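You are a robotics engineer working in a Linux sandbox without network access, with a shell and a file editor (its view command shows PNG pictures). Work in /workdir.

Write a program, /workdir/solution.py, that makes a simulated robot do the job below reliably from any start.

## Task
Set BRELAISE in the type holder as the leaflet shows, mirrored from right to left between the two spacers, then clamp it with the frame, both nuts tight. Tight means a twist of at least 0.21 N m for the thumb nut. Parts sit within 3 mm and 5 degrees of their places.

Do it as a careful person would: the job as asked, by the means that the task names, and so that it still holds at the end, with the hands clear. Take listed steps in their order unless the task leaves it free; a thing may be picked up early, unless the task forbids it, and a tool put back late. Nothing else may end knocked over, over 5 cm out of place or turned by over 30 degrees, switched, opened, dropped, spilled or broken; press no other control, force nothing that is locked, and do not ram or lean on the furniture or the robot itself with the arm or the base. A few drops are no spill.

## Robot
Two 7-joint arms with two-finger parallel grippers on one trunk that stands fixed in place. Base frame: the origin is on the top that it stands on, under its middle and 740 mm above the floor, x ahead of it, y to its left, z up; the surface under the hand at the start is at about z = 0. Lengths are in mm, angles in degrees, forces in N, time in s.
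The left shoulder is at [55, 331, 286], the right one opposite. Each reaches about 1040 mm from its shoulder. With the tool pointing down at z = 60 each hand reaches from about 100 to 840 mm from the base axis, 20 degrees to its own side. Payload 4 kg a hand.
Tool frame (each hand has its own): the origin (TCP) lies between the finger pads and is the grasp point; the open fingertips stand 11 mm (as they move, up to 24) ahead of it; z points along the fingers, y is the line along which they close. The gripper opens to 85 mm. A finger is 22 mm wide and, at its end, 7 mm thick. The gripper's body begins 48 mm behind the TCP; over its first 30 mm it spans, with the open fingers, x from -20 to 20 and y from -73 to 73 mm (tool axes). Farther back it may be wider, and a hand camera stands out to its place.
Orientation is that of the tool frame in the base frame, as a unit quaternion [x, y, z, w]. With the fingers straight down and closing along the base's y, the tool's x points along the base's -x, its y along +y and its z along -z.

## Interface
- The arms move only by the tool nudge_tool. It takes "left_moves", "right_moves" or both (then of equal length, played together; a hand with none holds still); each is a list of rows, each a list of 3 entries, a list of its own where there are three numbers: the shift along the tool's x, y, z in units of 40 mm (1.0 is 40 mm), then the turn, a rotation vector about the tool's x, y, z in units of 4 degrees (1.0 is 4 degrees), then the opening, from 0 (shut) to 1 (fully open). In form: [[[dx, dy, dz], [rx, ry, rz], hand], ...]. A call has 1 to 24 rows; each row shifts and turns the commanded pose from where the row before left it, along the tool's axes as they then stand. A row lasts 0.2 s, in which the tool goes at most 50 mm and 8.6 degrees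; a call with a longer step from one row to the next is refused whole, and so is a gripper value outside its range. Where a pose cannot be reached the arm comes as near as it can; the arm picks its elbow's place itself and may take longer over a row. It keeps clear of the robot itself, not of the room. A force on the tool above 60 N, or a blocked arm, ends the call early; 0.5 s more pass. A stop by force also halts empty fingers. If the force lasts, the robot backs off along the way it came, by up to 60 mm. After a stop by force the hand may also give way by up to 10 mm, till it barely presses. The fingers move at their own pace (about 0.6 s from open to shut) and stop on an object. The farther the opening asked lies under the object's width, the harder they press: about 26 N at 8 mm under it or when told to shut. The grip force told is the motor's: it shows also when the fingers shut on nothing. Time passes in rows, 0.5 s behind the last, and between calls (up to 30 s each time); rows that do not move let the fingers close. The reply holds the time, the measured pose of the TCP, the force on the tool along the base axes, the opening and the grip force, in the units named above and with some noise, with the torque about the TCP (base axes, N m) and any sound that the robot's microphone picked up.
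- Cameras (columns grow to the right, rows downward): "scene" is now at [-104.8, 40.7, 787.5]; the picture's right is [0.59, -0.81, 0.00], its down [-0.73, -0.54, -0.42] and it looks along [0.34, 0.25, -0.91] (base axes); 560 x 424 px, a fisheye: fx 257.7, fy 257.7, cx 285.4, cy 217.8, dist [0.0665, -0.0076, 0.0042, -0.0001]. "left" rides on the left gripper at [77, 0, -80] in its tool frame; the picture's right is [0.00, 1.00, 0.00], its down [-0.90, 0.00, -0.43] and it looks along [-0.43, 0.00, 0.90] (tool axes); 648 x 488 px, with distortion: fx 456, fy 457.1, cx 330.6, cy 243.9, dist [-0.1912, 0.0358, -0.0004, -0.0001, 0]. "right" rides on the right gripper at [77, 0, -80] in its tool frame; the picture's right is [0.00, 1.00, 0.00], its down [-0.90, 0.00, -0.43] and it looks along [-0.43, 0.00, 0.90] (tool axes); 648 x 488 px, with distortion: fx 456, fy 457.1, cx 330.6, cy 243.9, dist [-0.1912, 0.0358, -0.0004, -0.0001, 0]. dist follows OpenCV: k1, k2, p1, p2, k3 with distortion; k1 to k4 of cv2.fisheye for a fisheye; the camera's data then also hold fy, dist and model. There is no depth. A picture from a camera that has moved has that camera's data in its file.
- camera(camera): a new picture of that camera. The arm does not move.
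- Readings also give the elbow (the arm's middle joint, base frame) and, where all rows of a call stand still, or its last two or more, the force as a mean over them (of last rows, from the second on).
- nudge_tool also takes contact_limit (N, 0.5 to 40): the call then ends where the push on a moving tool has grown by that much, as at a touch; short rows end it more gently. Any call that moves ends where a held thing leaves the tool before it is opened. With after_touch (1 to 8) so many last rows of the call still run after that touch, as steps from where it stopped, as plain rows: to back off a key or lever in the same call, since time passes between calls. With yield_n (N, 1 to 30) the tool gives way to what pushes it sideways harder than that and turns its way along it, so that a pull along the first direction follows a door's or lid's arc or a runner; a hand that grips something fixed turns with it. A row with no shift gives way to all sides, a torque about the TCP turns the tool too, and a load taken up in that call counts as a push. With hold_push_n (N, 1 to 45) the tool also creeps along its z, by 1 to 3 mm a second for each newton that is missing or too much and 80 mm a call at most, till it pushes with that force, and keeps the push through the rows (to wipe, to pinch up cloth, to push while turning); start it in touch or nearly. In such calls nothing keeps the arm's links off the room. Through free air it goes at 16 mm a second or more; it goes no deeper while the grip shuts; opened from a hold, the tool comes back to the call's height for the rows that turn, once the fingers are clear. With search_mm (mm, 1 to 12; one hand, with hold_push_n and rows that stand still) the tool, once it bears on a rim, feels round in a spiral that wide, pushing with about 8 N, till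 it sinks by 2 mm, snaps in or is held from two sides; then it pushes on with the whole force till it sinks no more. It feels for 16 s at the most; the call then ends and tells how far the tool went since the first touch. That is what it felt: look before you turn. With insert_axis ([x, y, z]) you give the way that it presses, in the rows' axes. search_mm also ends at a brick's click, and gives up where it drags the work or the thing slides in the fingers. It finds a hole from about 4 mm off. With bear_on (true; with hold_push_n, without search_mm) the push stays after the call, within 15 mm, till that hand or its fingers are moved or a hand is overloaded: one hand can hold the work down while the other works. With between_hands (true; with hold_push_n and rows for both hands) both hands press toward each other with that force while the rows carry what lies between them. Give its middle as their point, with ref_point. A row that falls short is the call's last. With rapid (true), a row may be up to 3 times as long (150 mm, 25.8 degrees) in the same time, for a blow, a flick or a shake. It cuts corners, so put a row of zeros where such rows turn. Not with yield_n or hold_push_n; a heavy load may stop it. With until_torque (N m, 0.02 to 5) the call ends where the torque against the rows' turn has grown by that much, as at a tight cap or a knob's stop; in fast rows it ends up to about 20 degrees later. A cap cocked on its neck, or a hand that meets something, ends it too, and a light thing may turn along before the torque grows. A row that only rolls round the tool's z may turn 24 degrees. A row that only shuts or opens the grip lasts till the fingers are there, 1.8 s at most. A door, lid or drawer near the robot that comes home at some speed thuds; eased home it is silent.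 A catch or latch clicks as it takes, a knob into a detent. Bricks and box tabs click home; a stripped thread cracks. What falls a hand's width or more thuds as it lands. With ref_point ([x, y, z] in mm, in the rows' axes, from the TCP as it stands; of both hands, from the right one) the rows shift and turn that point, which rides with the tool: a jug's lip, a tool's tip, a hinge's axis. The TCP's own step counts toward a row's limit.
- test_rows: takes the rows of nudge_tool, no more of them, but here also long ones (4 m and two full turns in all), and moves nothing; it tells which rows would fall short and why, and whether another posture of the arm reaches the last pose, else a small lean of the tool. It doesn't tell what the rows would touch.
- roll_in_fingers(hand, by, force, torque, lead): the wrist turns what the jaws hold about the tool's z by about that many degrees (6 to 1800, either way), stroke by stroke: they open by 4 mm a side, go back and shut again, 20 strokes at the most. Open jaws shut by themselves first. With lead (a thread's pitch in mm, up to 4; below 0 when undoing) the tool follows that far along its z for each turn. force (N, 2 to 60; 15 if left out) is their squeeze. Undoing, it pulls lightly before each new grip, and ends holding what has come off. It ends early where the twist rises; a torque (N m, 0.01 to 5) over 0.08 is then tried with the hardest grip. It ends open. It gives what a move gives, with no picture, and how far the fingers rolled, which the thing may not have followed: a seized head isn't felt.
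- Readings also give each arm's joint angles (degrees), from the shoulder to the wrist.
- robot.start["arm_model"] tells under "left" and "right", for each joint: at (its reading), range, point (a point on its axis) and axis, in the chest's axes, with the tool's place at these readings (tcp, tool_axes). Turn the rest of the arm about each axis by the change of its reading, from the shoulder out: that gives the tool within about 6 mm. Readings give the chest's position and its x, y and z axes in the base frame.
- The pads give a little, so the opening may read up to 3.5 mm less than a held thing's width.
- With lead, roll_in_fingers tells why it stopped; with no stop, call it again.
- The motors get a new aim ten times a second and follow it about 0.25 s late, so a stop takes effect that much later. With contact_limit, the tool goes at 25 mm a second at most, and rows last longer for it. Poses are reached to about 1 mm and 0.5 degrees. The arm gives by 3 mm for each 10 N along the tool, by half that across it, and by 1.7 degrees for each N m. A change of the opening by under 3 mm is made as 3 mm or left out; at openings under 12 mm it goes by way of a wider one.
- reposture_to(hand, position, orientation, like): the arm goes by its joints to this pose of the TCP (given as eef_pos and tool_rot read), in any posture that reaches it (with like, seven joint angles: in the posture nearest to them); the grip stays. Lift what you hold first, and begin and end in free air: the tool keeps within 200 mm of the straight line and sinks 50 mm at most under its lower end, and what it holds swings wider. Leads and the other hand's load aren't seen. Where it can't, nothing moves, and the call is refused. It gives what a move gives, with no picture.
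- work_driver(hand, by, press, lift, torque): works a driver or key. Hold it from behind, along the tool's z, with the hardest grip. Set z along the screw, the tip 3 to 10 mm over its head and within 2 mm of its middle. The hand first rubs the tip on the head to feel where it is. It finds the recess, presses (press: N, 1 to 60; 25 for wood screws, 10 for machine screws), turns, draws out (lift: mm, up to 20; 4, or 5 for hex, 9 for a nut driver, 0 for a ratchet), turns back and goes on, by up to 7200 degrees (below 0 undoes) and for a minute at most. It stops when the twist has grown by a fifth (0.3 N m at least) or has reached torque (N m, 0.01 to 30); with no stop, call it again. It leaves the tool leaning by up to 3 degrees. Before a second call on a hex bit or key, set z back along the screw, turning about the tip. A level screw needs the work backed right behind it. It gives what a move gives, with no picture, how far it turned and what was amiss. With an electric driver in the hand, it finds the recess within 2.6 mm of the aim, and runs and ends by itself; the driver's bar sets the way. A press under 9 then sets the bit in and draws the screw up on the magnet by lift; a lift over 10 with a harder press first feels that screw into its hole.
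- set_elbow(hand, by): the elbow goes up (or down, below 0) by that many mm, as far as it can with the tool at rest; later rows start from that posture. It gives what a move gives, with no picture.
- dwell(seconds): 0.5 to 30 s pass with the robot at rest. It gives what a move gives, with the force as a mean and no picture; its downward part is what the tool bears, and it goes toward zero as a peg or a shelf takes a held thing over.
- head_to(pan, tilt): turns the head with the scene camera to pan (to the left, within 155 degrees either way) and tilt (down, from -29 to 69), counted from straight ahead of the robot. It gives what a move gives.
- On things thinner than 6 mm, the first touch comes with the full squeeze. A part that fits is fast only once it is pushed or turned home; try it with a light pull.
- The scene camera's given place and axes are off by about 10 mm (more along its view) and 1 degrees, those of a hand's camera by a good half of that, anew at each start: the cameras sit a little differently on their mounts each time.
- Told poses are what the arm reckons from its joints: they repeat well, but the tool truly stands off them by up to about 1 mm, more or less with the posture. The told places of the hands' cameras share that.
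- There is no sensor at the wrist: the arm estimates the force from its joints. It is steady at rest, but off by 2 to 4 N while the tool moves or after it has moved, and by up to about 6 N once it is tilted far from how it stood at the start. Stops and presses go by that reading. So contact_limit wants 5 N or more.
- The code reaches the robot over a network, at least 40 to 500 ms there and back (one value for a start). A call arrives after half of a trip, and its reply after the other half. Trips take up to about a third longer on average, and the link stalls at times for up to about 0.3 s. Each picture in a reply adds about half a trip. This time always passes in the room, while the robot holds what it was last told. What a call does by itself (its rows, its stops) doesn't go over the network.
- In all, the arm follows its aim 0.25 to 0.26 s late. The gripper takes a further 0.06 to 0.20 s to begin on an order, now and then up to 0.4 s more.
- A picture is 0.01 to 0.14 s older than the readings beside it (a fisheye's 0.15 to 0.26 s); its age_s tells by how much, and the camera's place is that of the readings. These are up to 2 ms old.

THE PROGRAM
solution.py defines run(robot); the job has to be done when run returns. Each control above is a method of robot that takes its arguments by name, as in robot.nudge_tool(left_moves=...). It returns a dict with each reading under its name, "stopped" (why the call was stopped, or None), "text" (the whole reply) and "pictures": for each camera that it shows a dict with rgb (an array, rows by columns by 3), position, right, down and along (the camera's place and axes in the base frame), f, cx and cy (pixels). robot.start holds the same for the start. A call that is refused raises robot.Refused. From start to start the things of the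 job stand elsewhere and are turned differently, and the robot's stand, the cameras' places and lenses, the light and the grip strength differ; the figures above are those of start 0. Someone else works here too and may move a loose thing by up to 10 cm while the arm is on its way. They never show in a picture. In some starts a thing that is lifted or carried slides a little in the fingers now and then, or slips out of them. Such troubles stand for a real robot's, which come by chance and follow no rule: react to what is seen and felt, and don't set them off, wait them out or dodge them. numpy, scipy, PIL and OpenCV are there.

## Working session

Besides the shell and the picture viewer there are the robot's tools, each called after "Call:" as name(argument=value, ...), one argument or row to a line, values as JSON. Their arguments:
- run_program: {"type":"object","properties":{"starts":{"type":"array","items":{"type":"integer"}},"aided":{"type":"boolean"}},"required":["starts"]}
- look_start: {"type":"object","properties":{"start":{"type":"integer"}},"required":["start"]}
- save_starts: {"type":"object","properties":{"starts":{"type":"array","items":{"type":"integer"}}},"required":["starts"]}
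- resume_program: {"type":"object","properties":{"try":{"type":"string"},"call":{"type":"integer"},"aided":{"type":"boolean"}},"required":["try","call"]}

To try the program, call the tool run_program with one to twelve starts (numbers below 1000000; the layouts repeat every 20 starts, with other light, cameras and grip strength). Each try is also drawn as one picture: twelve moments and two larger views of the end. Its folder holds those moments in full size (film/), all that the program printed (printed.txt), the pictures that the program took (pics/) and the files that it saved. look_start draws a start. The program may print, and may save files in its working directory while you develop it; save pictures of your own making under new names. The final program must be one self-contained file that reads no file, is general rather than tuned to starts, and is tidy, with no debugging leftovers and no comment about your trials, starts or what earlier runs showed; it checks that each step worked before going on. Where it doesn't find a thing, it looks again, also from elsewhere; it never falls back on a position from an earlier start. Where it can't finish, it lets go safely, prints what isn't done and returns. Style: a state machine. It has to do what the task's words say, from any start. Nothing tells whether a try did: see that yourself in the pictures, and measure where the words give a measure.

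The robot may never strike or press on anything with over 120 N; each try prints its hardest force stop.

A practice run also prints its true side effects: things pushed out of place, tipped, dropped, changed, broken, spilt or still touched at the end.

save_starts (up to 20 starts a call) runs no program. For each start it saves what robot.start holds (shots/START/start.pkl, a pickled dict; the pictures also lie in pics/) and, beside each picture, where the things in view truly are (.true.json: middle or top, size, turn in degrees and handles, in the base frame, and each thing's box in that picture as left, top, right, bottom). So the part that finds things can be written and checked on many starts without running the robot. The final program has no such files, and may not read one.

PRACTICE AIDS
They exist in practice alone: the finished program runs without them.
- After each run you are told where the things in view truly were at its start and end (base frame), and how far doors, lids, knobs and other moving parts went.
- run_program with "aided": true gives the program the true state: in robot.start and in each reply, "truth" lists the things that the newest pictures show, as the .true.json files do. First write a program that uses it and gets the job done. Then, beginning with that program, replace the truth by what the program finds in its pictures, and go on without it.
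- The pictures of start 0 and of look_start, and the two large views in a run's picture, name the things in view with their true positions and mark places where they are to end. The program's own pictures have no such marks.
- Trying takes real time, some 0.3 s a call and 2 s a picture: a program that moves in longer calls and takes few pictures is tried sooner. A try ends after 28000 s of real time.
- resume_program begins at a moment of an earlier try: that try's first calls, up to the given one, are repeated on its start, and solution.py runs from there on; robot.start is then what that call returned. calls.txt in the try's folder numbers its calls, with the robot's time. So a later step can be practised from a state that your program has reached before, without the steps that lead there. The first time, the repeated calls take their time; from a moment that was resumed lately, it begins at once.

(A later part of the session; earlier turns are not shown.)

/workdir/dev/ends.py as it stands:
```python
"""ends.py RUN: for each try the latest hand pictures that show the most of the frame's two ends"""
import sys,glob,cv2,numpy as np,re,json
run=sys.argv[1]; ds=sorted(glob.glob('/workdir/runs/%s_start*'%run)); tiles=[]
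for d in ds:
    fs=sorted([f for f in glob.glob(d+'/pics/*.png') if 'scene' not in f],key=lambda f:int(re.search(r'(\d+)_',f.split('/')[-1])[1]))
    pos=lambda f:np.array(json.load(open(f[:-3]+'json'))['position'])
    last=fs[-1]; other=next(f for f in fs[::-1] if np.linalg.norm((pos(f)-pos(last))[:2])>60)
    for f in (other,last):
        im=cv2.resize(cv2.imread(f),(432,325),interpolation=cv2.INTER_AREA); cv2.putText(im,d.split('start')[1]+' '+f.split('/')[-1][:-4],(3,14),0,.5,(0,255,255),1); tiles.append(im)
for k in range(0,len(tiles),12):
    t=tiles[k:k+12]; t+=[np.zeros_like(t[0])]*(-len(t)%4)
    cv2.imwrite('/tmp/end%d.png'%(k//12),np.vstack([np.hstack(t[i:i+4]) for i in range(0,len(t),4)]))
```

View /tmp/end0.png

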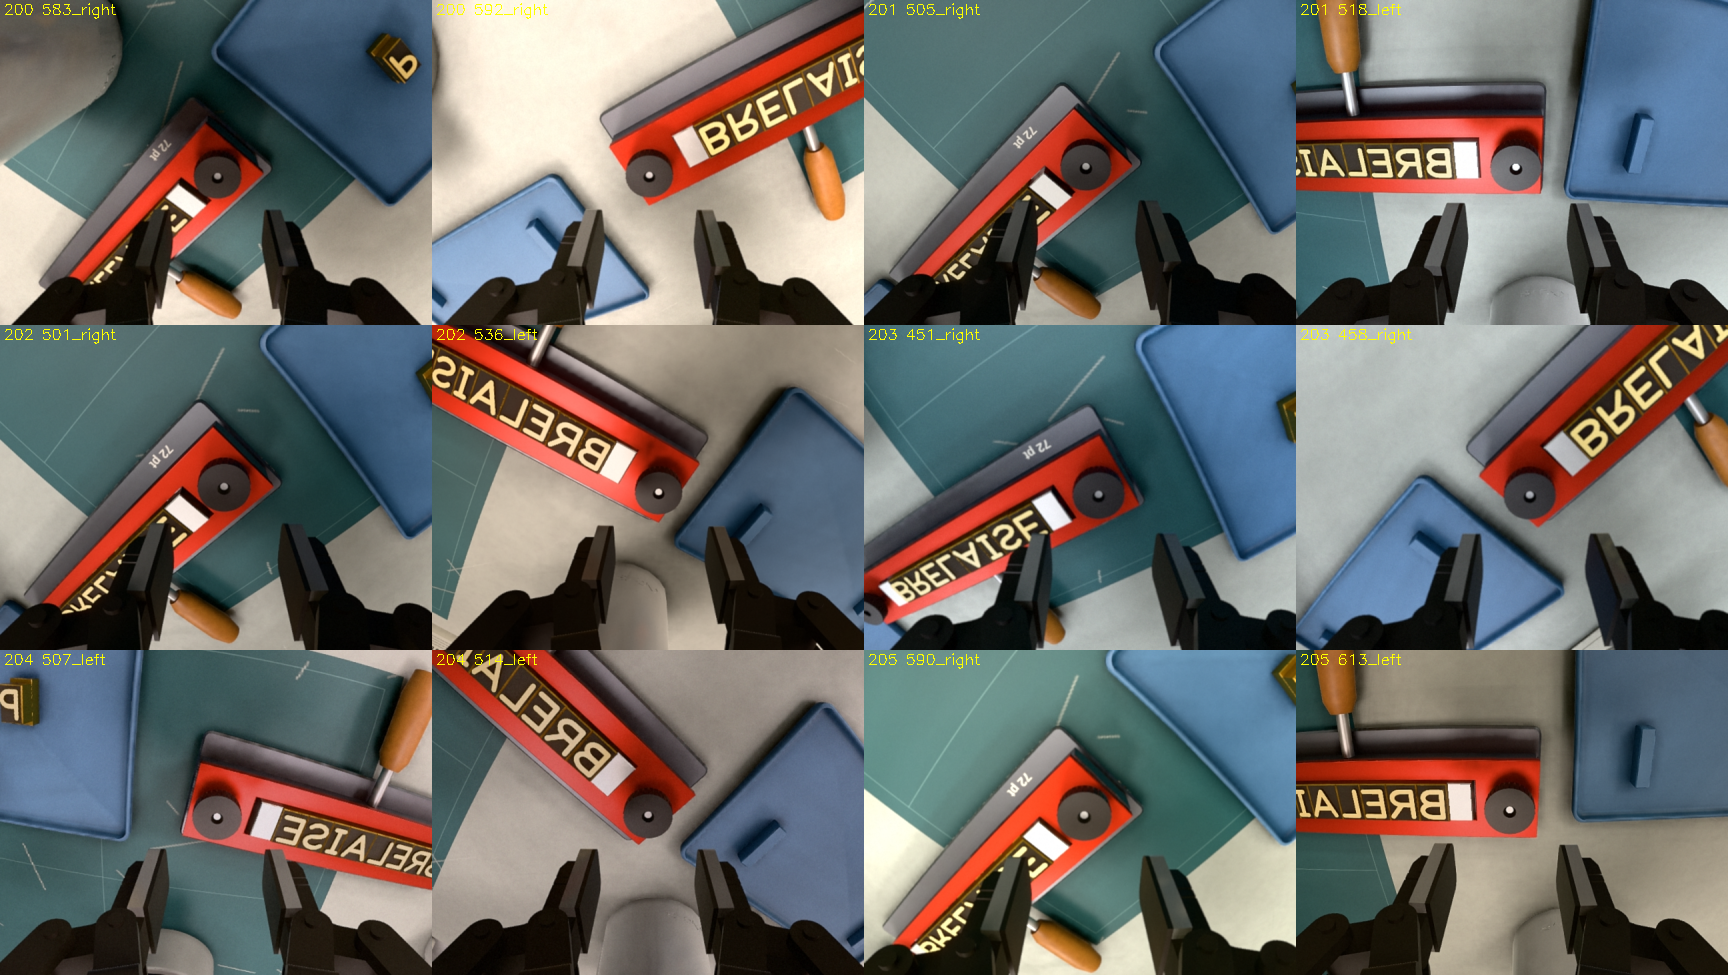

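View /tmp/end1.png

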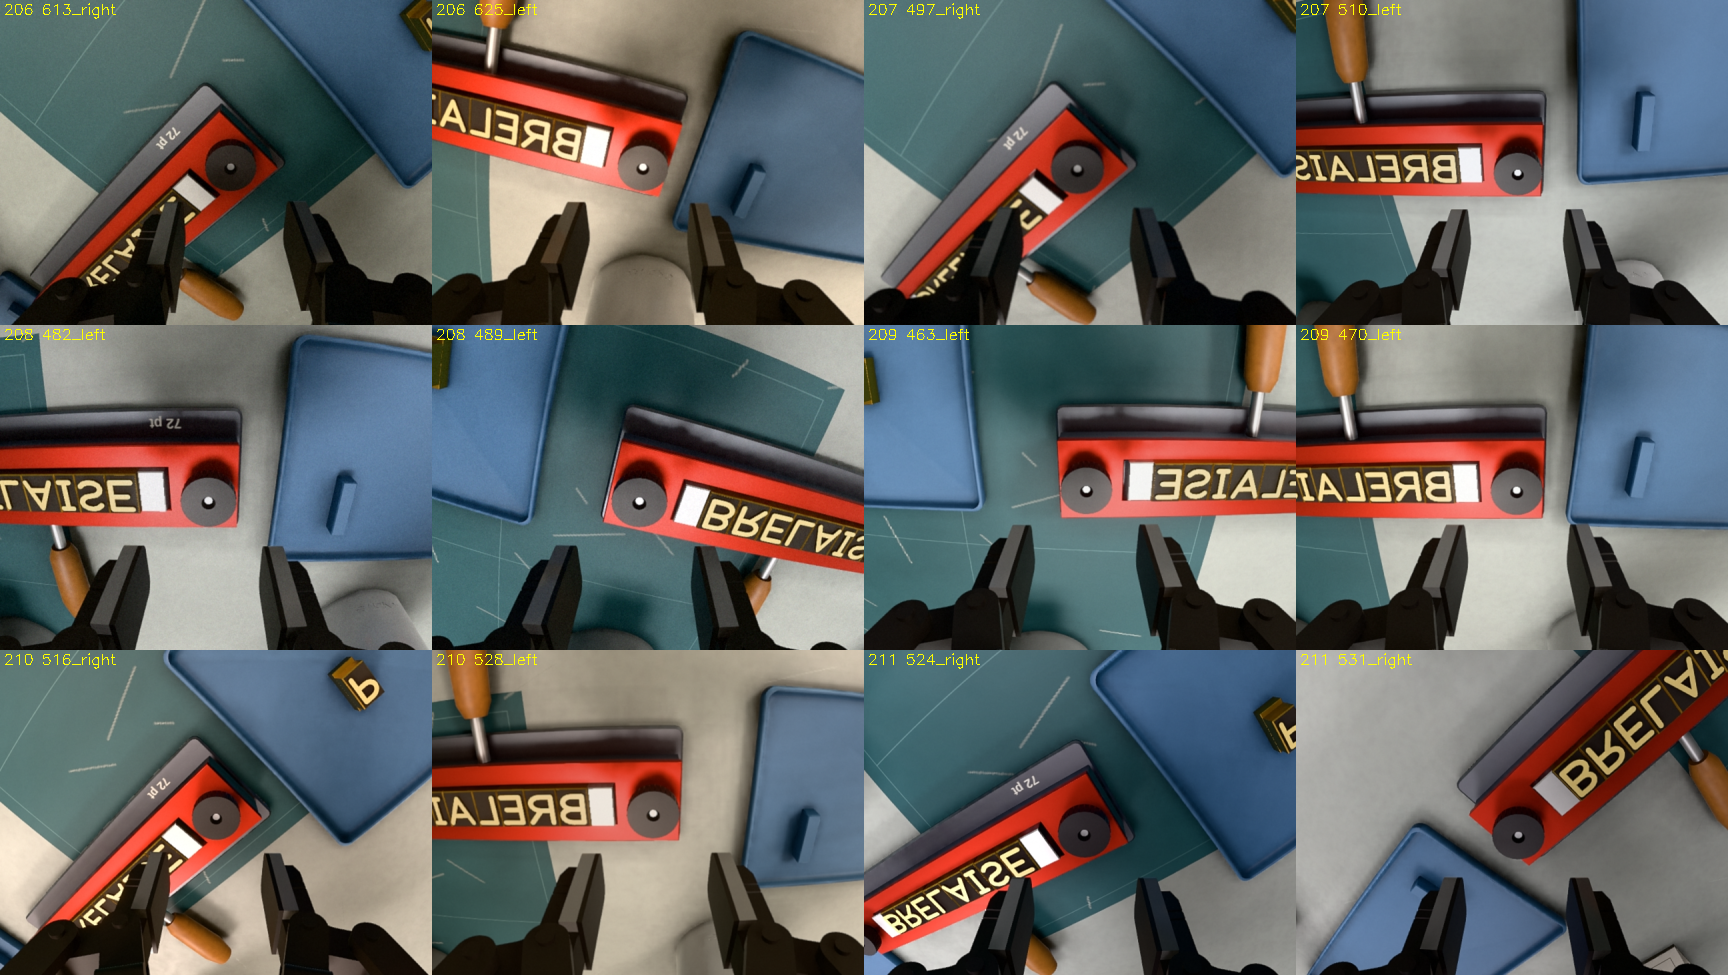

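Call:
run_program(
  starts=[212,213,214,215,216,217,218,219,220,226,232,237],
  aided=false,
)

```text
start 212: the program ran to its end; ended at 2126 s after 538 calls; force stops 0; side effects: none; picture: runs/028_start212/film.png
truly, at the start (base frame, mm): type holder middle [223.0, 126.0, 22.0], turned 98.0 degrees; letter b block middle [300.0, 406.0, 16.0], turned -94.0 degrees; letter r block middle [233.0, 318.0, 16.0], turned -94.0 degrees; letter e block middle [297.0, 361.0, 16.0], turned -94.0 degrees; letter l block middle [239.0, 410.0, 16.0], turned -94.0 degrees; letter a block middle [302.0, 452.0, 16.0], turned -94.0 degrees; letter e block middle [294.0, 315.0, 16.0], turned -94.0 degrees; blank spacer middle [175.0, 368.0, 14.0], turned -94.0 degrees; blank spacer middle [172.0, 322.0, 14.0], turned -94.0 degrees; clamp frame middle [192.0, -167.0, 19.0], turned -90.0 degrees; thumb nut middle [263.0, -97.0, 12.0], turned -90.0 degrees; thumb nut middle [263.0, -177.0, 12.0], turned -90.0 degrees; face cloth middle [246.0, 616.0, 18.0], its own corners [[344.0, 704.0, 16.0], [155.0, 705.0, 7.0], [146.0, 553.0, 7.0], [344.0, 526.0, 11.0]], 39% lying open; face cloth tray middle [245.0, 615.0, 20.0], turned -90.0 degrees; foil type leaflet middle [507.0, -195.0, 133.0], turned -104.0 degrees; brass type tray middle [237.0, 387.0, 6.0], turned -94.0 degrees
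truly, at the end (base frame, mm): type holder middle [215.0, 139.0, 22.0], turned 96.0 degrees; letter b block middle [247.0, 204.0, 28.0], turned 96.0 degrees; letter r block middle [249.0, 186.0, 28.0], turned 96.0 degrees; letter e block middle [260.0, 85.0, 28.0], turned 96.0 degrees; letter l block middle [253.0, 152.0, 28.0], turned 96.0 degrees; letter a block middle [255.0, 133.0, 28.0], turned 96.0 degrees; letter i block middle [257.0, 117.0, 28.0], turned 96.0 degrees; letter s block middle [258.0, 102.0, 28.0], turned -84.0 degrees; letter e block middle [251.0, 168.0, 28.0], turned 96.0 degrees; blank spacer middle [245.0, 220.0, 26.0], turned -84.0 degrees; blank spacer middle [262.0, 69.0, 26.0], turned -83.0 degrees; clamp frame middle [253.0, 144.0, 29.0], turned -84.0 degrees; thumb nut middle [265.0, 38.0, 39.0], turned 143.0 degrees; thumb nut middle [242.0, 249.0, 39.0], turned 68.0 degrees; face cloth middle [246.0, 616.0, 18.0], its own corners [[344.0, 704.0, 16.0], [155.0, 705.0, 7.0], [146.0, 553.0, 7.0], [344.0, 526.0, 11.0]], 39% lying open; face cloth tray middle [245.0, 615.0, 20.0], turned -90.0 degrees
GRASP: the left hand was stopped: stopped in row 4 (left hand): the held thing left the tool; the commanded pose is now the measured one
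TIGHTEN: the type holder isn't where it was

start 213: the program ran to its end; ended at 1321 s after 429 calls; force stops 0; side effects: none; picture: runs/028_start213/film.png
truly, at the start (base frame, mm): type holder middle [235.0, 12.0, 22.0], turned -91.0 degrees; letter b block middle [294.0, 314.0, 16.0], turned -90.0 degrees; letter r block middle [232.0, 222.0, 16.0], turned -90.0 degrees; letter e block middle [294.0, 268.0, 16.0], turned -90.0 degrees; letter l block middle [210.0, 368.0, 16.0], turned 10.0 degrees; letter a block middle [294.0, 360.0, 16.0], turned -90.0 degrees; letter i block middle [252.0, 351.0, 16.0], turned 149.0 degrees; letter s block middle [172.0, 360.0, 16.0], turned -90.0 degrees; letter e block middle [284.0, 227.0, 16.0], turned 89.0 degrees; blank spacer middle [172.0, 268.0, 14.0], turned -90.0 degrees; blank spacer middle [171.0, 222.0, 14.0], turned -90.0 degrees; clamp frame middle [192.0, -267.0, 19.0], turned -90.0 degrees; thumb nut middle [263.0, -197.0, 12.0], turned -90.0 degrees; thumb nut middle [263.0, -277.0, 12.0], turned -90.0 degrees; face cloth middle [246.0, 516.0, 18.0], its own corners [[344.0, 604.0, 16.0], [155.0, 605.0, 7.0], [146.0, 453.0, 7.0], [344.0, 426.0, 11.0]], 39% lying open; face cloth tray middle [245.0, 515.0, 20.0], turned -90.0 degrees
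truly, at the end (base frame, mm): type holder middle [235.0, 12.0, 22.0], turned -90.0 degrees; letter b block middle [196.0, -49.0, 28.0], turned -90.0 degrees; letter r block middle [196.0, -30.0, 28.0], turned -90.0 degrees; letter e block middle [196.0, -12.0, 28.0], turned -90.0 degrees; letter l block middle [196.0, 4.0, 28.0], turned -90.0 degrees; letter a block middle [196.0, 23.0, 28.0], turned -90.0 degrees; letter i block middle [197.0, 39.0, 28.0], turned -90.0 degrees; letter s block middle [197.0, 54.0, 28.0], turned -90.0 degrees; blank spacer middle [196.0, -65.0, 26.0], turned -90.0 degrees; clamp frame middle [196.0, 12.0, 29.0], turned -90.0 degrees; thumb nut middle [197.0, 118.0, 39.0], turned -96.0 degrees; thumb nut middle [195.0, -94.0, 39.0], turned 11.0 degrees; face cloth middle [246.0, 516.0, 18.0], its own corners [[344.0, 604.0, 16.0], [155.0, 605.0, 7.0], [146.0, 453.0, 7.0], [344.0, 426.0, 11.0]], 39% lying open; face cloth tray middle [245.0, 515.0, 20.0], turned -90.0 degrees

start 214: the program ran to its end; ended at 2377 s after 514 calls; force stops 0; side effects: none; picture: runs/028_start214/film.png
truly, at the start (base frame, mm): type holder middle [231.0, -168.0, 22.0], turned -85.0 degrees; letter b block middle [297.0, 122.0, 16.0], turned -87.0 degrees; letter r block middle [240.0, 28.0, 16.0], turned -87.0 degrees; letter e block middle [299.0, 76.0, 16.0], turned -87.0 degrees; letter l block middle [236.0, 120.0, 16.0], turned -87.0 degrees; letter a block middle [294.0, 168.0, 16.0], turned -87.0 degrees; letter i block middle [225.0, 149.0, 16.0], turned -69.0 degrees; letter s block middle [173.0, 163.0, 16.0], turned -87.0 degrees; letter e block middle [301.0, 30.0, 16.0], turned -87.0 degrees; blank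 spacer middle [177.0, 71.0, 14.0], turned -87.0 degrees; blank spacer middle [188.0, 34.0, 14.0], turned -135.0 degrees; clamp frame middle [192.0, -467.0, 19.0], turned -90.0 degrees; thumb nut middle [263.0, -397.0, 12.0], turned -90.0 degrees; thumb nut middle [263.0, -477.0, 12.0], turned -90.0 degrees; foil type leaflet middle [417.0, -528.0, 133.0], turned -88.0 degrees; letter p block middle [238.0, 74.0, 16.0], turned -87.0 degrees
truly, at the end (base frame, mm): type holder middle [230.0, -168.0, 22.0], turned -85.0 degrees; letter b block middle [197.0, -231.0, 28.0], turned -85.0 degrees; letter r block middle [195.0, -213.0, 28.0], turned -85.0 degrees; letter e block middle [186.0, -112.0, 28.0], turned -85.0 degrees; letter l block middle [192.0, -179.0, 28.0], turned -85.0 degrees; letter a block middle [191.0, -160.0, 28.0], turned -85.0 degrees; letter i block middle [190.0, -144.0, 28.0], turned -85.0 degrees; letter s block middle [188.0, -129.0, 28.0], turned -85.0 degrees; letter e block middle [194.0, -195.0, 28.0], turned -85.0 degrees; blank spacer middle [185.0, -95.0, 26.0], turned -85.0 degrees; blank spacer middle [198.0, -247.0, 26.0], turned 95.0 degrees; clamp frame middle [192.0, -170.0, 29.0], turned 95.0 degrees; thumb nut middle [182.0, -65.0, 39.0], turned 128.0 degrees; thumb nut middle [201.0, -277.0, 39.0], turned 23.0 degrees; type clamp tray middle [220.0, -467.0, 8.0], turned -90.0 degrees; foil type leaflet middle [417.0, -528.0, 133.0], turned -88.0 degrees

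start 215: the program ran to its end; ended at 1750 s after 460 calls; force stops 0; side effects: none; picture: runs/028_start215/film.png
truly, at the start (base frame, mm): type holder middle [281.0, -36.0, 22.0], turned -91.0 degrees; letter b block middle [351.0, 258.0, 16.0], turned -90.0 degrees; letter r block middle [290.0, 166.0, 16.0], turned -90.0 degrees; letter e block middle [351.0, 212.0, 16.0], turned -90.0 degrees; letter l block middle [346.0, 297.0, 16.0], turned -69.0 degrees; letter a block middle [182.0, 329.0, 12.0], turned -170.0 degrees; letter i block middle [290.0, 304.0, 16.0], turned -90.0 degrees; letter s block middle [229.0, 304.0, 16.0], turned -90.0 degrees; letter e block middle [351.0, 166.0, 16.0], turned -90.0 degrees; blank spacer middle [229.0, 212.0, 14.0], turned -90.0 degrees; blank spacer middle [229.0, 166.0, 14.0], turned -90.0 degrees; clamp frame middle [242.0, -317.0, 19.0], turned -90.0 degrees; thumb nut middle [302.0, -212.0, 12.0], turned -176.0 degrees; thumb nut middle [313.0, -327.0, 12.0], turned -90.0 degrees; face cloth middle [296.0, 466.0, 18.0], its own corners [[394.0, 554.0, 16.0], [205.0, 555.0, 7.0], [196.0, 403.0, 7.0], [394.0, 376.0, 11.0]], 39% lying open; face cloth tray middle [295.0, 465.0, 20.0], turned -90.0 degrees
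truly, at the end (base frame, mm): type holder middle [280.0, -36.0, 22.0], turned -91.0 degrees; letter b block middle [241.0, -96.0, 28.0], turned -91.0 degrees; letter r block middle [241.0, -78.0, 28.0], turned -91.0 degrees; letter e block middle [242.0, 24.0, 28.0], turned -91.0 degrees; letter l block middle [241.0, -43.0, 28.0], turned -91.0 degrees; letter a block middle [241.0, -25.0, 28.0], turned -91.0 degrees; letter i block middle [242.0, -8.0, 28.0], turned 89.0 degrees; letter s block middle [242.0, 7.0, 28.0], turned -91.0 degrees; letter e block middle [241.0, -60.0, 28.0], turned -91.0 degrees; blank spacer middle [241.0, -112.0, 26.0], turned -91.0 degrees; clamp frame middle [242.0, -36.0, 29.0], turned -91.0 degrees; thumb nut middle [243.0, 71.0, 39.0], turned -56.0 degrees; thumb nut middle [240.0, -141.0, 40.0], turned 13.0 degrees; face cloth middle [296.0, 466.0, 18.0], its own corners [[394.0, 554.0, 16.0], [205.0, 555.0, 7.0], [196.0, 403.0, 7.0], [394.0, 376.0, 11.0]], 39% lying open; face cloth tray middle [295.0, 465.0, 20.0], turned -90.0 degrees
GRASP: the right hand was stopped: stopped in row 5 (right hand): the held thing left the tool; the commanded pose is now the measured one
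GRASP: the right hand was stopped: stopped in row 5 (right hand): the held thing left the tool; the commanded pose is now the measured one

start 216: the program ran to its end; ended at 1368 s after 431 calls; force stops 0; side effects: none; picture: runs/028_start216/film.png
truly, at the start (base frame, mm): type holder middle [279.0, -184.0, 22.0], turned -89.0 degrees; letter b block middle [315.0, 105.0, 16.0], turned 120.0 degrees; letter r block middle [304.0, 18.0, 16.0], turned -78.0 degrees; letter e block middle [354.0, 75.0, 16.0], turned -78.0 degrees; letter l block middle [182.0, 187.0, 12.0], turned 145.0 degrees; letter a block middle [183.0, -16.0, 12.0], turned 164.0 degrees; letter s block middle [216.0, 140.0, 16.0], turned -78.0 degrees; letter e block middle [364.0, 30.0, 16.0], turned -78.0 degrees; blank spacer middle [250.0, -9.0, 14.0], turned 121.0 degrees; clamp frame middle [242.0, -467.0, 19.0], turned -90.0 degrees; thumb nut middle [319.0, -403.0, 12.0], turned 131.0 degrees; thumb nut middle [313.0, -477.0, 12.0], turned -90.0 degrees; foil type leaflet middle [515.0, -481.0, 133.0], turned -95.0 degrees; type clamp tray middle [270.0, -467.0, 8.0], turned -90.0 degrees; letter p block middle [295.0, 63.0, 16.0], turned -78.0 degrees; brass type tray middle [290.0, 85.0, 6.0], turned -78.0 degrees
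truly, at the end (base frame, mm): type holder middle [279.0, -183.0, 22.0], turned -89.0 degrees; letter b block middle [241.0, -245.0, 28.0], turned -89.0 degrees; letter r block middle [241.0, -226.0, 28.0], turned -89.0 degrees; letter e block middle [241.0, -208.0, 28.0], turned -89.0 degrees; letter l block middle [241.0, -192.0, 28.0], turned -89.0 degrees; letter a block middle [240.0, -173.0, 28.0], turned -89.0 degrees; letter i block middle [240.0, -157.0, 28.0], turned -89.0 degrees; letter s block middle [240.0, -142.0, 28.0], turned -89.0 degrees; letter e block middle [239.0, -125.0, 28.0], turned -89.0 degrees; blank spacer middle [241.0, -261.0, 26.0], turned -89.0 degrees; clamp frame middle [240.0, -185.0, 29.0], turned -89.0 degrees; thumb nut middle [239.0, -78.0, 39.0], turned -149.0 degrees; thumb nut middle [241.0, -290.0, 39.0], turned 13.0 degrees; type clamp tray middle [270.0, -467.0, 8.0], turned -90.0 degrees
GRASP: the fingers missed the letter E

start 217: the program ran to its end; ended at 1750 s after 443 calls; force stops 0; side effects: none; picture: runs/028_start217/film.png
truly, at the start (base frame, mm): type holder middle [261.0, -152.0, 22.0], turned 5.0 degrees; letter b block middle [351.0, 158.0, 16.0], turned -90.0 degrees; letter r block middle [290.0, 66.0, 16.0], turned -90.0 degrees; letter e block middle [181.0, 152.0, 12.0], turned -7.0 degrees; letter l block middle [271.0, 168.0, 16.0], turned 157.0 degrees; letter a block middle [351.0, 204.0, 16.0], turned -90.0 degrees; letter i block middle [290.0, 204.0, 16.0], turned -90.0 degrees; letter s block middle [229.0, 204.0, 16.0], turned -90.0 degrees; letter e block middle [351.0, 66.0, 16.0], turned -90.0 degrees; blank spacer middle [229.0, 112.0, 14.0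], turned -90.0 degrees; blank spacer middle [229.0, 66.0, 14.0], turned -90.0 degrees; clamp frame middle [243.0, -406.0, 19.0], turned -85.0 degrees; thumb nut middle [308.0, -330.0, 12.0], turned -85.0 degrees; thumb nut middle [314.0, -410.0, 12.0], turned -85.0 degrees; letter p block middle [290.0, 112.0, 16.0], turned -90.0 degrees; brass type tray middle [290.0, 135.0, 6.0], turned -90.0 degrees
truly, at the end (base frame, mm): type holder middle [261.0, -152.0, 22.0], turned 5.0 degrees; letter b block middle [324.0, -186.0, 28.0], turned 5.0 degrees; letter r block middle [306.0, -188.0, 28.0], turned 5.0 degrees; letter e block middle [205.0, -196.0, 28.0], turned 5.0 degrees; letter l block middle [272.0, -191.0, 28.0], turned 5.0 degrees; letter a block middle [253.0, -192.0, 28.0], turned 5.0 degrees; letter i block middle [237.0, -193.0, 28.0], turned -175.0 degrees; letter s block middle [222.0, -195.0, 28.0], turned -175.0 degrees; letter e block middle [288.0, -189.0, 28.0], turned 5.0 degrees; blank spacer middle [188.0, -198.0, 26.0], turned -175.0 degrees; blank spacer middle [340.0, -184.0, 26.0], turned -175.0 degrees; clamp frame middle [265.0, -190.0, 29.0], turned 5.0 degrees; thumb nut middle [158.0, -200.0, 39.0], turned 128.0 degrees; thumb nut middle [370.0, -182.0, 39.0], turned 122.0 degrees; type clamp tray middle [271.0, -403.0, 8.0], turned -85.0 degrees
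GRASP: the fingers missed the letter I

start 218: the program ran to its end; ended at 1303 s after 407 calls; force stops 0; side effects: none; picture: runs/028_start218/film.png
truly, at the start (base frame, mm): type holder middle [228.0, -127.0, 22.0], turned -95.0 degrees; letter b block middle [303.0, 175.0, 16.0], turned -90.0 degrees; letter r block middle [213.0, 90.0, 16.0], turned 34.0 degrees; letter e block middle [303.0, 129.0, 16.0], turned -90.0 degrees; letter l block middle [242.0, 176.0, 16.0], turned -90.0 degrees; letter a block middle [303.0, 221.0, 16.0], turned -90.0 degrees; letter i block middle [222.0, 228.0, 16.0], turned 179.0 degrees; letter s block middle [259.0, 234.0, 16.0], turned -104.0 degrees; letter e block middle [303.0, 83.0, 16.0], turned -90.0 degrees; blank spacer middle [181.0, 130.0, 14.0], turned -90.0 degrees; blank spacer middle [166.0, 97.0, 14.0], turned 85.0 degrees; clamp frame middle [192.0, -417.0, 19.0], turned -90.0 degrees; thumb nut middle [253.0, -305.0, 12.0], turned -33.0 degrees; thumb nut middle [263.0, -427.0, 12.0], turned -90.0 degrees; foil type leaflet middle [534.0, -398.0, 133.0], turned -90.0 degrees; letter p block middle [242.0, 130.0, 16.0], turned -90.0 degrees
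truly, at the end (base frame, mm): type holder middle [228.0, -127.0, 22.0], turned -95.0 degrees; letter b block middle [184.0, -184.0, 28.0], turned -95.0 degrees; letter r block middle [186.0, -166.0, 28.0], turned -95.0 degrees; letter l block middle [189.0, -132.0, 28.0], turned -95.0 degrees; letter a block middle [191.0, -113.0, 28.0], turned -95.0 degrees; letter i block middle [192.0, -97.0, 28.0], turned 85.0 degrees; letter s block middle [193.0, -82.0, 28.0], turned -95.0 degrees; letter e block middle [188.0, -148.0, 28.0], turned -95.0 degrees; blank spacer middle [183.0, -200.0, 26.0], turned 85.0 degrees; clamp frame middle [189.0, -123.0, 29.0], turned 85.0 degrees; thumb nut middle [198.0, -18.0, 39.0], turned 9.0 degrees; thumb nut middle [180.0, -230.0, 40.0], turned 53.0 degrees; type clamp tray middle [220.0, -417.0, 8.0], turned -90.0 degrees

start 219: the program ran to its end; ended at 1481 s after 423 calls; force stops 0; side effects: none; picture: runs/028_start219/film.png
truly, at the start (base frame, mm): type holder middle [219.0, 23.0, 22.0], turned -92.0 degrees; letter b block middle [301.0, 308.0, 16.0], turned -90.0 degrees; letter r block middle [240.0, 216.0, 16.0], turned -90.0 degrees; letter e block middle [280.0, 258.0, 16.0], turned -160.0 degrees; letter l block middle [240.0, 308.0, 16.0], turned -90.0 degrees; letter a block middle [301.0, 354.0, 16.0], turned -90.0 degrees; letter i block middle [224.0, 345.0, 16.0], turned 125.0 degrees; letter s block middle [179.0, 354.0, 16.0], turned -90.0 degrees; letter e block middle [301.0, 216.0, 16.0], turned -90.0 degrees; blank spacer middle [179.0, 262.0, 14.0], turned -90.0 degrees; blank spacer middle [179.0, 216.0, 14.0], turned -90.0 degrees; clamp frame middle [192.0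, -267.0, 19.0], turned -90.0 degrees; thumb nut middle [270.0, -162.0, 12.0], turned -79.0 degrees; thumb nut middle [263.0, -277.0, 12.0], turned -90.0 degrees; face cloth middle [246.0, 516.0, 18.0], its own corners [[344.0, 604.0, 16.0], [155.0, 605.0, 7.0], [146.0, 453.0, 7.0], [344.0, 426.0, 11.0]], 39% lying open; face cloth tray middle [245.0, 515.0, 20.0], turned -90.0 degrees
truly, at the end (base frame, mm): type holder middle [219.0, 23.0, 22.0], turned -92.0 degrees; letter b block middle [177.0, -36.0, 28.0], turned -92.0 degrees; letter r block middle [178.0, -18.0, 28.0], turned -92.0 degrees; letter a block middle [181.0, 35.0, 28.0], turned -92.0 degrees; letter s block middle [182.0, 66.0, 28.0], turned -92.0 degrees; blank spacer middle [177.0, -52.0, 26.0], turned -92.0 degrees; clamp frame middle [181.0, 23.0, 29.0], turned -92.0 degrees; thumb nut middle [184.0, 130.0, 39.0], turned 28.0 degrees; thumb nut middle [175.0, -82.0, 39.0], turned -15.0 degrees; face cloth middle [246.0, 516.0, 18.0], its own corners [[344.0, 604.0, 16.0], [155.0, 605.0, 7.0], [146.0, 453.0, 7.0], [344.0, 426.0, 11.0]], 39% lying open; face cloth tray middle [245.0, 515.0, 20.0], turned -90.0 degrees
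GRASP: the fingers missed the spacer

start 220: the program ran to its end; ended at 2489 s after 624 calls; force stops 0; side effects: none; picture: runs/028_start220/film.png
truly, at the start (base frame, mm): type holder middle [225.0, 228.0, 22.0], turned -94.0 degrees; letter b block middle [232.0, 535.0, 16.0], turned 32.0 degrees; letter e block middle [301.0, 462.0, 16.0], turned -90.0 degrees; letter l block middle [1.0, 401.0, 12.0], turned 125.0 degrees; letter a block middle [301.0, 554.0, 16.0], turned -90.0 degrees; letter i block middle [181.0, 600.0, 12.0], turned -93.0 degrees; letter s block middle [131.0, 546.0, 12.0], turned 164.0 degrees; letter e block middle [301.0, 416.0, 16.0], turned -90.0 degrees; blank spacer middle [186.0, 456.0, 14.0], turned -99.0 degrees; clamp frame middle [190.0, -82.0, 19.0], turned -94.0 degrees; thumb nut middle [264.0, 19.0, 12.0], turned 53.0 degrees; thumb nut middle [261.0, -98.0, 12.0], turned -94.0 degrees; foil type leaflet middle [482.0, -101.0, 133.0], turned -97.0 degrees; type clamp tray middle [218.0, -84.0, 8.0], turned -94.0 degrees; face cloth middle [246.0, 716.0, 18.0], its own corners [[344.0, 804.0, 16.0], [155.0, 805.0, 7.0], [146.0, 653.0, 7.0], [344.0, 626.0, 11.0]], 39% lying open; face cloth tray middle [245.0, 715.0, 20.0], turned -90.0 degrees
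truly, at the end (base frame, mm): type holder middle [224.0, 228.0, 22.0], turned -94.0 degrees; letter b block middle [181.0, 170.0, 28.0], turned -94.0 degrees; letter r block middle [182.0, 188.0, 28.0], turned -94.0 degrees; letter e block middle [190.0, 290.0, 28.0], turned -94.0 degrees; letter l block middle [185.0, 223.0, 28.0], turned -94.0 degrees; letter a block middle [186.0, 241.0, 28.0], turned -94.0 degrees; letter i block middle [188.0, 258.0, 28.0], turned 86.0 degrees; letter s block middle [188.0, 272.0, 28.0], turned 86.0 degrees; letter e block middle [184.0, 206.0, 28.0], turned -94.0 degrees; blank spacer middle [180.0, 154.0, 26.0], turned 86.0 degrees; blank spacer middle [191.0, 305.0, 26.0], turned -94.0 degrees; clamp frame middle [186.0, 231.0, 29.0], turned -94.0 degrees; thumb nut middle [193.0, 336.0, 39.0], turned 172.0 degrees; thumb nut middle [178.0, 125.0, 39.0], turned 155.0 degrees; face cloth middle [246.0, 716.0, 18.0], its own corners [[344.0, 804.0, 16.0], [155.0, 805.0, 7.0], [146.0, 653.0, 7.0], [344.0, 626.0, 11.0]], 39% lying open; face cloth tray middle [245.0, 715.0, 20.0], turned -90.0 degrees
GRASP: the fingers missed the spacer

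start 226: the program ran to its end; ended at 2174 s after 516 calls; force stops 0; side effects: none; picture: runs/028_start226/film.png
truly, at the start (base frame, mm): type holder middle [248.0, -190.0, 22.0], turned -90.0 degrees; letter b block middle [301.0, 108.0, 16.0], turned -90.0 degrees; letter r block middle [283.0, 52.0, 16.0], turned 88.0 degrees; letter e block middle [128.0, -17.0, 12.0], turned 104.0 degrees; letter l block middle [212.0, 195.0, 12.0], turned 95.0 degrees; letter a block middle [301.0, 154.0, 16.0], turned -90.0 degrees; letter i block middle [130.0, 107.0, 12.0], turned -92.0 degrees; letter s block middle [179.0, 154.0, 16.0], turned -90.0 degrees; letter e block middle [255.0, 9.0, 16.0], turned -14.0 degrees; blank spacer middle [179.0, 62.0, 14.0], turned -90.0 degrees; blank spacer middle [179.0, 16.0, 14.0], turned -90.0 degrees; clamp frame middle [192.0, -467.0, 19.0], turned -90.0 degrees; thumb nut middle [263.0, -397.0, 12.0], turned -90.0 degrees; thumb nut middle [263.0, -477.0, 12.0], turned -90.0 degrees; foil type leaflet middle [505.0, -427.0, 133.0], turned -98.0 degrees; type clamp tray middle [220.0, -467.0, 8.0], turned -90.0 degrees
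truly, at the end (base frame, mm): type holder middle [248.0, -190.0, 22.0], turned -91.0 degrees; letter b block middle [208.0, -251.0, 28.0], turned -91.0 degrees; letter r block middle [209.0, -232.0, 28.0], turned -91.0 degrees; letter l block middle [209.0, -198.0, 28.0], turned -91.0 degrees; letter a block middle [209.0, -179.0, 28.0], turned -91.0 degrees; letter i block middle [209.0, -163.0, 28.0], turned 89.0 degrees; letter s block middle [209.0, -148.0, 28.0], turned -91.0 degrees; letter e block middle [209.0, -214.0, 28.0], turned -91.0 degrees; blank spacer middle [209.0, -267.0, 26.0], turned -91.0 degrees; clamp frame middle [209.0, -191.0, 29.0], turned -90.0 degrees; thumb nut middle [210.0, -84.0, 40.0], turned 50.0 degrees; thumb nut middle [208.0, -296.0, 39.0], turned 5.0 degrees; type clamp tray middle [220.0, -467.0, 8.0], turned -90.0 degrees

start 232: the program ran to its end; ended at 1546 s after 494 calls; force stops 0; side effects: none; picture: runs/028_start232/film.png
truly, at the start (base frame, mm): type holder middle [223.0, 126.0, 22.0], turned 98.0 degrees; letter b block middle [300.0, 406.0, 16.0], turned -94.0 degrees; letter r block middle [233.0, 318.0, 16.0], turned -94.0 degrees; letter e block middle [297.0, 361.0, 16.0], turned -94.0 degrees; letter l block middle [239.0, 410.0, 16.0], turned -94.0 degrees; letter a block middle [302.0, 452.0, 16.0], turned -94.0 degrees; letter i block middle [241.0, 456.0, 16.0], turned -94.0 degrees; letter e block middle [294.0, 315.0, 16.0], turned -94.0 degrees; blank spacer middle [175.0, 368.0, 14.0], turned -94.0 degrees; blank spacer middle [172.0, 322.0, 14.0], turned -94.0 degrees; clamp frame middle [192.0, -167.0, 19.0], turned -90.0 degrees; thumb nut middle [263.0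, -97.0, 12.0], turned -90.0 degrees; thumb nut middle [263.0, -177.0, 12.0], turned -90.0 degrees; face cloth middle [246.0, 616.0, 18.0], its own corners [[344.0, 704.0, 16.0], [155.0, 705.0, 7.0], [146.0, 553.0, 7.0], [344.0, 526.0, 11.0]], 39% lying open; face cloth tray middle [245.0, 615.0, 20.0], turned -90.0 degrees; brass type tray middle [237.0, 387.0, 6.0], turned -94.0 degrees
truly, at the end (base frame, mm): type holder middle [223.0, 127.0, 22.0], turned 98.0 degrees; letter b block middle [253.0, 192.0, 28.0], turned 98.0 degrees; letter r block middle [256.0, 174.0, 28.0], turned 98.0 degrees; letter e block middle [271.0, 74.0, 28.0], turned 98.0 degrees; letter l block middle [261.0, 140.0, 28.0], turned 98.0 degrees; letter a block middle [264.0, 122.0, 28.0], turned 98.0 degrees; letter i block middle [266.0, 105.0, 28.0], turned 98.0 degrees; letter s block middle [268.0, 91.0, 28.0], turned -82.0 degrees; letter e block middle [258.0, 156.0, 28.0], turned 98.0 degrees; blank spacer middle [251.0, 208.0, 26.0], turned -82.0 degrees; blank spacer middle [273.0, 58.0, 26.0], turned -82.0 degrees; clamp frame middle [262.0, 133.0, 29.0], turned -82.0 degrees; thumb nut middle [277.0, 27.0, 40.0], turned 150.0 degrees; thumb nut middle [247.0, 237.0, 40.0], turned 73.0 degrees; face cloth middle [246.0, 616.0, 18.0], its own corners [[344.0, 704.0, 16.0], [155.0, 705.0, 7.0], [146.0, 553.0, 7.0], [344.0, 526.0, 11.0]], 39% lying open; face cloth tray middle [245.0, 615.0, 20.0], turned -90.0 degrees
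GRASP: the fingers missed the letter E

start 237: the program ran to its end; ended at 1311 s after 381 calls; force stops 0; side effects: none; picture: runs/028_start237/film.png
truly, at the start (base frame, mm): type holder middle [261.0, -152.0, 22.0], turned 5.0 degrees; letter b block middle [351.0, 158.0, 16.0], turned -90.0 degrees; letter r block middle [290.0, 66.0, 16.0], turned -90.0 degrees; letter e block middle [181.0, 152.0, 12.0], turned -7.0 degrees; letter l block middle [271.0, 168.0, 16.0], turned 157.0 degrees; letter a block middle [351.0, 204.0, 16.0], turned -90.0 degrees; letter i block middle [290.0, 204.0, 16.0], turned -90.0 degrees; letter s block middle [229.0, 204.0, 16.0], turned -90.0 degrees; letter e block middle [351.0, 66.0, 16.0], turned -90.0 degrees; blank spacer middle [229.0, 112.0, 14.0], turned -90.0 degrees; blank spacer middle [229.0, 66.0, 14.0], turned -90.0 degrees; clamp frame middle [243.0, -406.0, 19.0], turned -85.0 degrees; thumb nut middle [308.0, -330.0, 12.0], turned -85.0 degrees; thumb nut middle [314.0, -410.0, 12.0], turned -85.0 degrees; letter p block middle [290.0, 112.0, 16.0], turned -90.0 degrees; foil type leaflet middle [493.0, -506.0, 133.0], turned -90.0 degrees
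truly, at the end (base frame, mm): type holder middle [261.0, -152.0, 22.0], turned 5.0 degrees; letter b block middle [325.0, -186.0, 28.0], turned 5.0 degrees; letter r block middle [306.0, -188.0, 28.0], turned 5.0 degrees; letter e block middle [205.0, -196.0, 28.0], turned 5.0 degrees; letter l block middle [272.0, -191.0, 28.0], turned 5.0 degrees; letter a block middle [254.0, -192.0, 28.0], turned 5.0 degrees; letter i block middle [237.0, -194.0, 28.0], turned -175.0 degrees; letter s block middle [222.0, -195.0, 28.0], turned -175.0 degrees; letter e block middle [288.0, -189.0, 28.0], turned 5.0 degrees; blank spacer middle [189.0, -198.0, 26.0], turned -176.0 degrees; blank spacer middle [340.0, -185.0, 26.0], turned -175.0 degrees; clamp frame middle [265.0, -191.0, 29.0], turned -175.0 degrees; thumb nut middle [158.0, -200.0, 40.0], turned 136.0 degrees; thumb nut middle [370.0, -182.0, 39.0], turned 71.0 degrees; type clamp tray middle [271.0, -403.0, 8.0], turned -85.0 degrees
```

```bash
cd /workdir; grep -il "not done" runs/028_*/printed.txt; python dev/ends.py 028; grep -n "roll_in" runs/028_start212/calls.txt | tr '\n' ';'; echo; ls runs/028_start212/pics | grep png | tail -32 | tr '\n' ' '; sed -n '/^425 /,/^470 /p' runs/028_start212/calls.txt | tr '\n' ';'
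```

```text
378:378 945.2 s roll_in_fingers;387:387 1044.9 s roll_in_fingers;395:395 1155.0 s roll_in_fingers;403:403 1242.2 s roll_in_fingers;411:411 1324.7 s roll_in_fingers;436:436 1405.6 s roll_in_fingers;445:445 1503.8 s roll_in_fingers;455:455 1592.6 s roll_in_fingers;465:465 1632.2 s roll_in_fingers;472:472 1708.6 s roll_in_fingers;494:494 1833.3 s roll_in_fingers;501:501 1908.8 s roll_in_fingers;509:509 1982.9 s roll_in_fingers;517:517 2057.9 s roll_in_fingers;525:525 2106.9 s roll_in_fingers;
413_right.png 418_right.png 421_right.png 430_right.png 432_right.png 438_right.png 442_right.png 451_right.png 460_right.png 469_right.png 477_right.png 479_right.png 483_right.png 487_right.png 493_right.png 495_right.png 502_right.png 505_right.png 516_right.png 527_right.png 534_right.png 544_right.png 547_right.png 549_right.png 551_right.png 553_right.png 555_right.png 557_right.png 565_right.png 573_right.png 582_right.png 590_right.png 425 1363.2 s camera;426 1366.1 s nudge_tool;427 1368.1 s nudge_tool;428 1369.4 s nudge_tool;429 1371.1 s nudge_tool;430 1374.1 s nudge_tool;431 1374.2 s camera;432 1377.2 s nudge_tool;433 1377.4 s camera;434 1380.5 s nudge_tool;435 1381.6 s nudge_tool;436 1405.6 s roll_in_fingers;437 1406.9 s nudge_tool;438 1408.4 s nudge_tool;439 1408.6 s camera;440 1427.8 s reposture_to;441 1434.0 s reposture_to;442 1434.2 s camera;443 1437.3 s nudge_tool;444 1439.0 s nudge_tool;445 1503.8 s roll_in_fingers;446 1505.1 s nudge_tool;447 1506.6 s nudge_tool;448 1515.5 s reposture_to;449 1519.3 s reposture_to;450 1523.3 s reposture_to;451 1526.9 s reposture_to;452 1527.1 s camera;453 1530.3 s nudge_tool;454 1532.0 s nudge_tool;455 1592.6 s roll_in_fingers;456 1593.9 s nudge_tool;457 1595.3 s nudge_tool;458 1597.8 s reposture_to;459 1603.3 s nudge_tool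;460 1605.2 s nudge_tool;461 1608.3 s reposture_to;462 1608.5 s camera;463 1611.9 s nudge_tool;464 1613.5 s nudge_tool;465 1632.2 s roll_in_fingers;466 1633.5 s nudge_tool;467 1635.0 s nudge_tool;468 1637.4 s nudge_tool;469 1637.5 s camera;470 1640.8 s nudge_tool;
```

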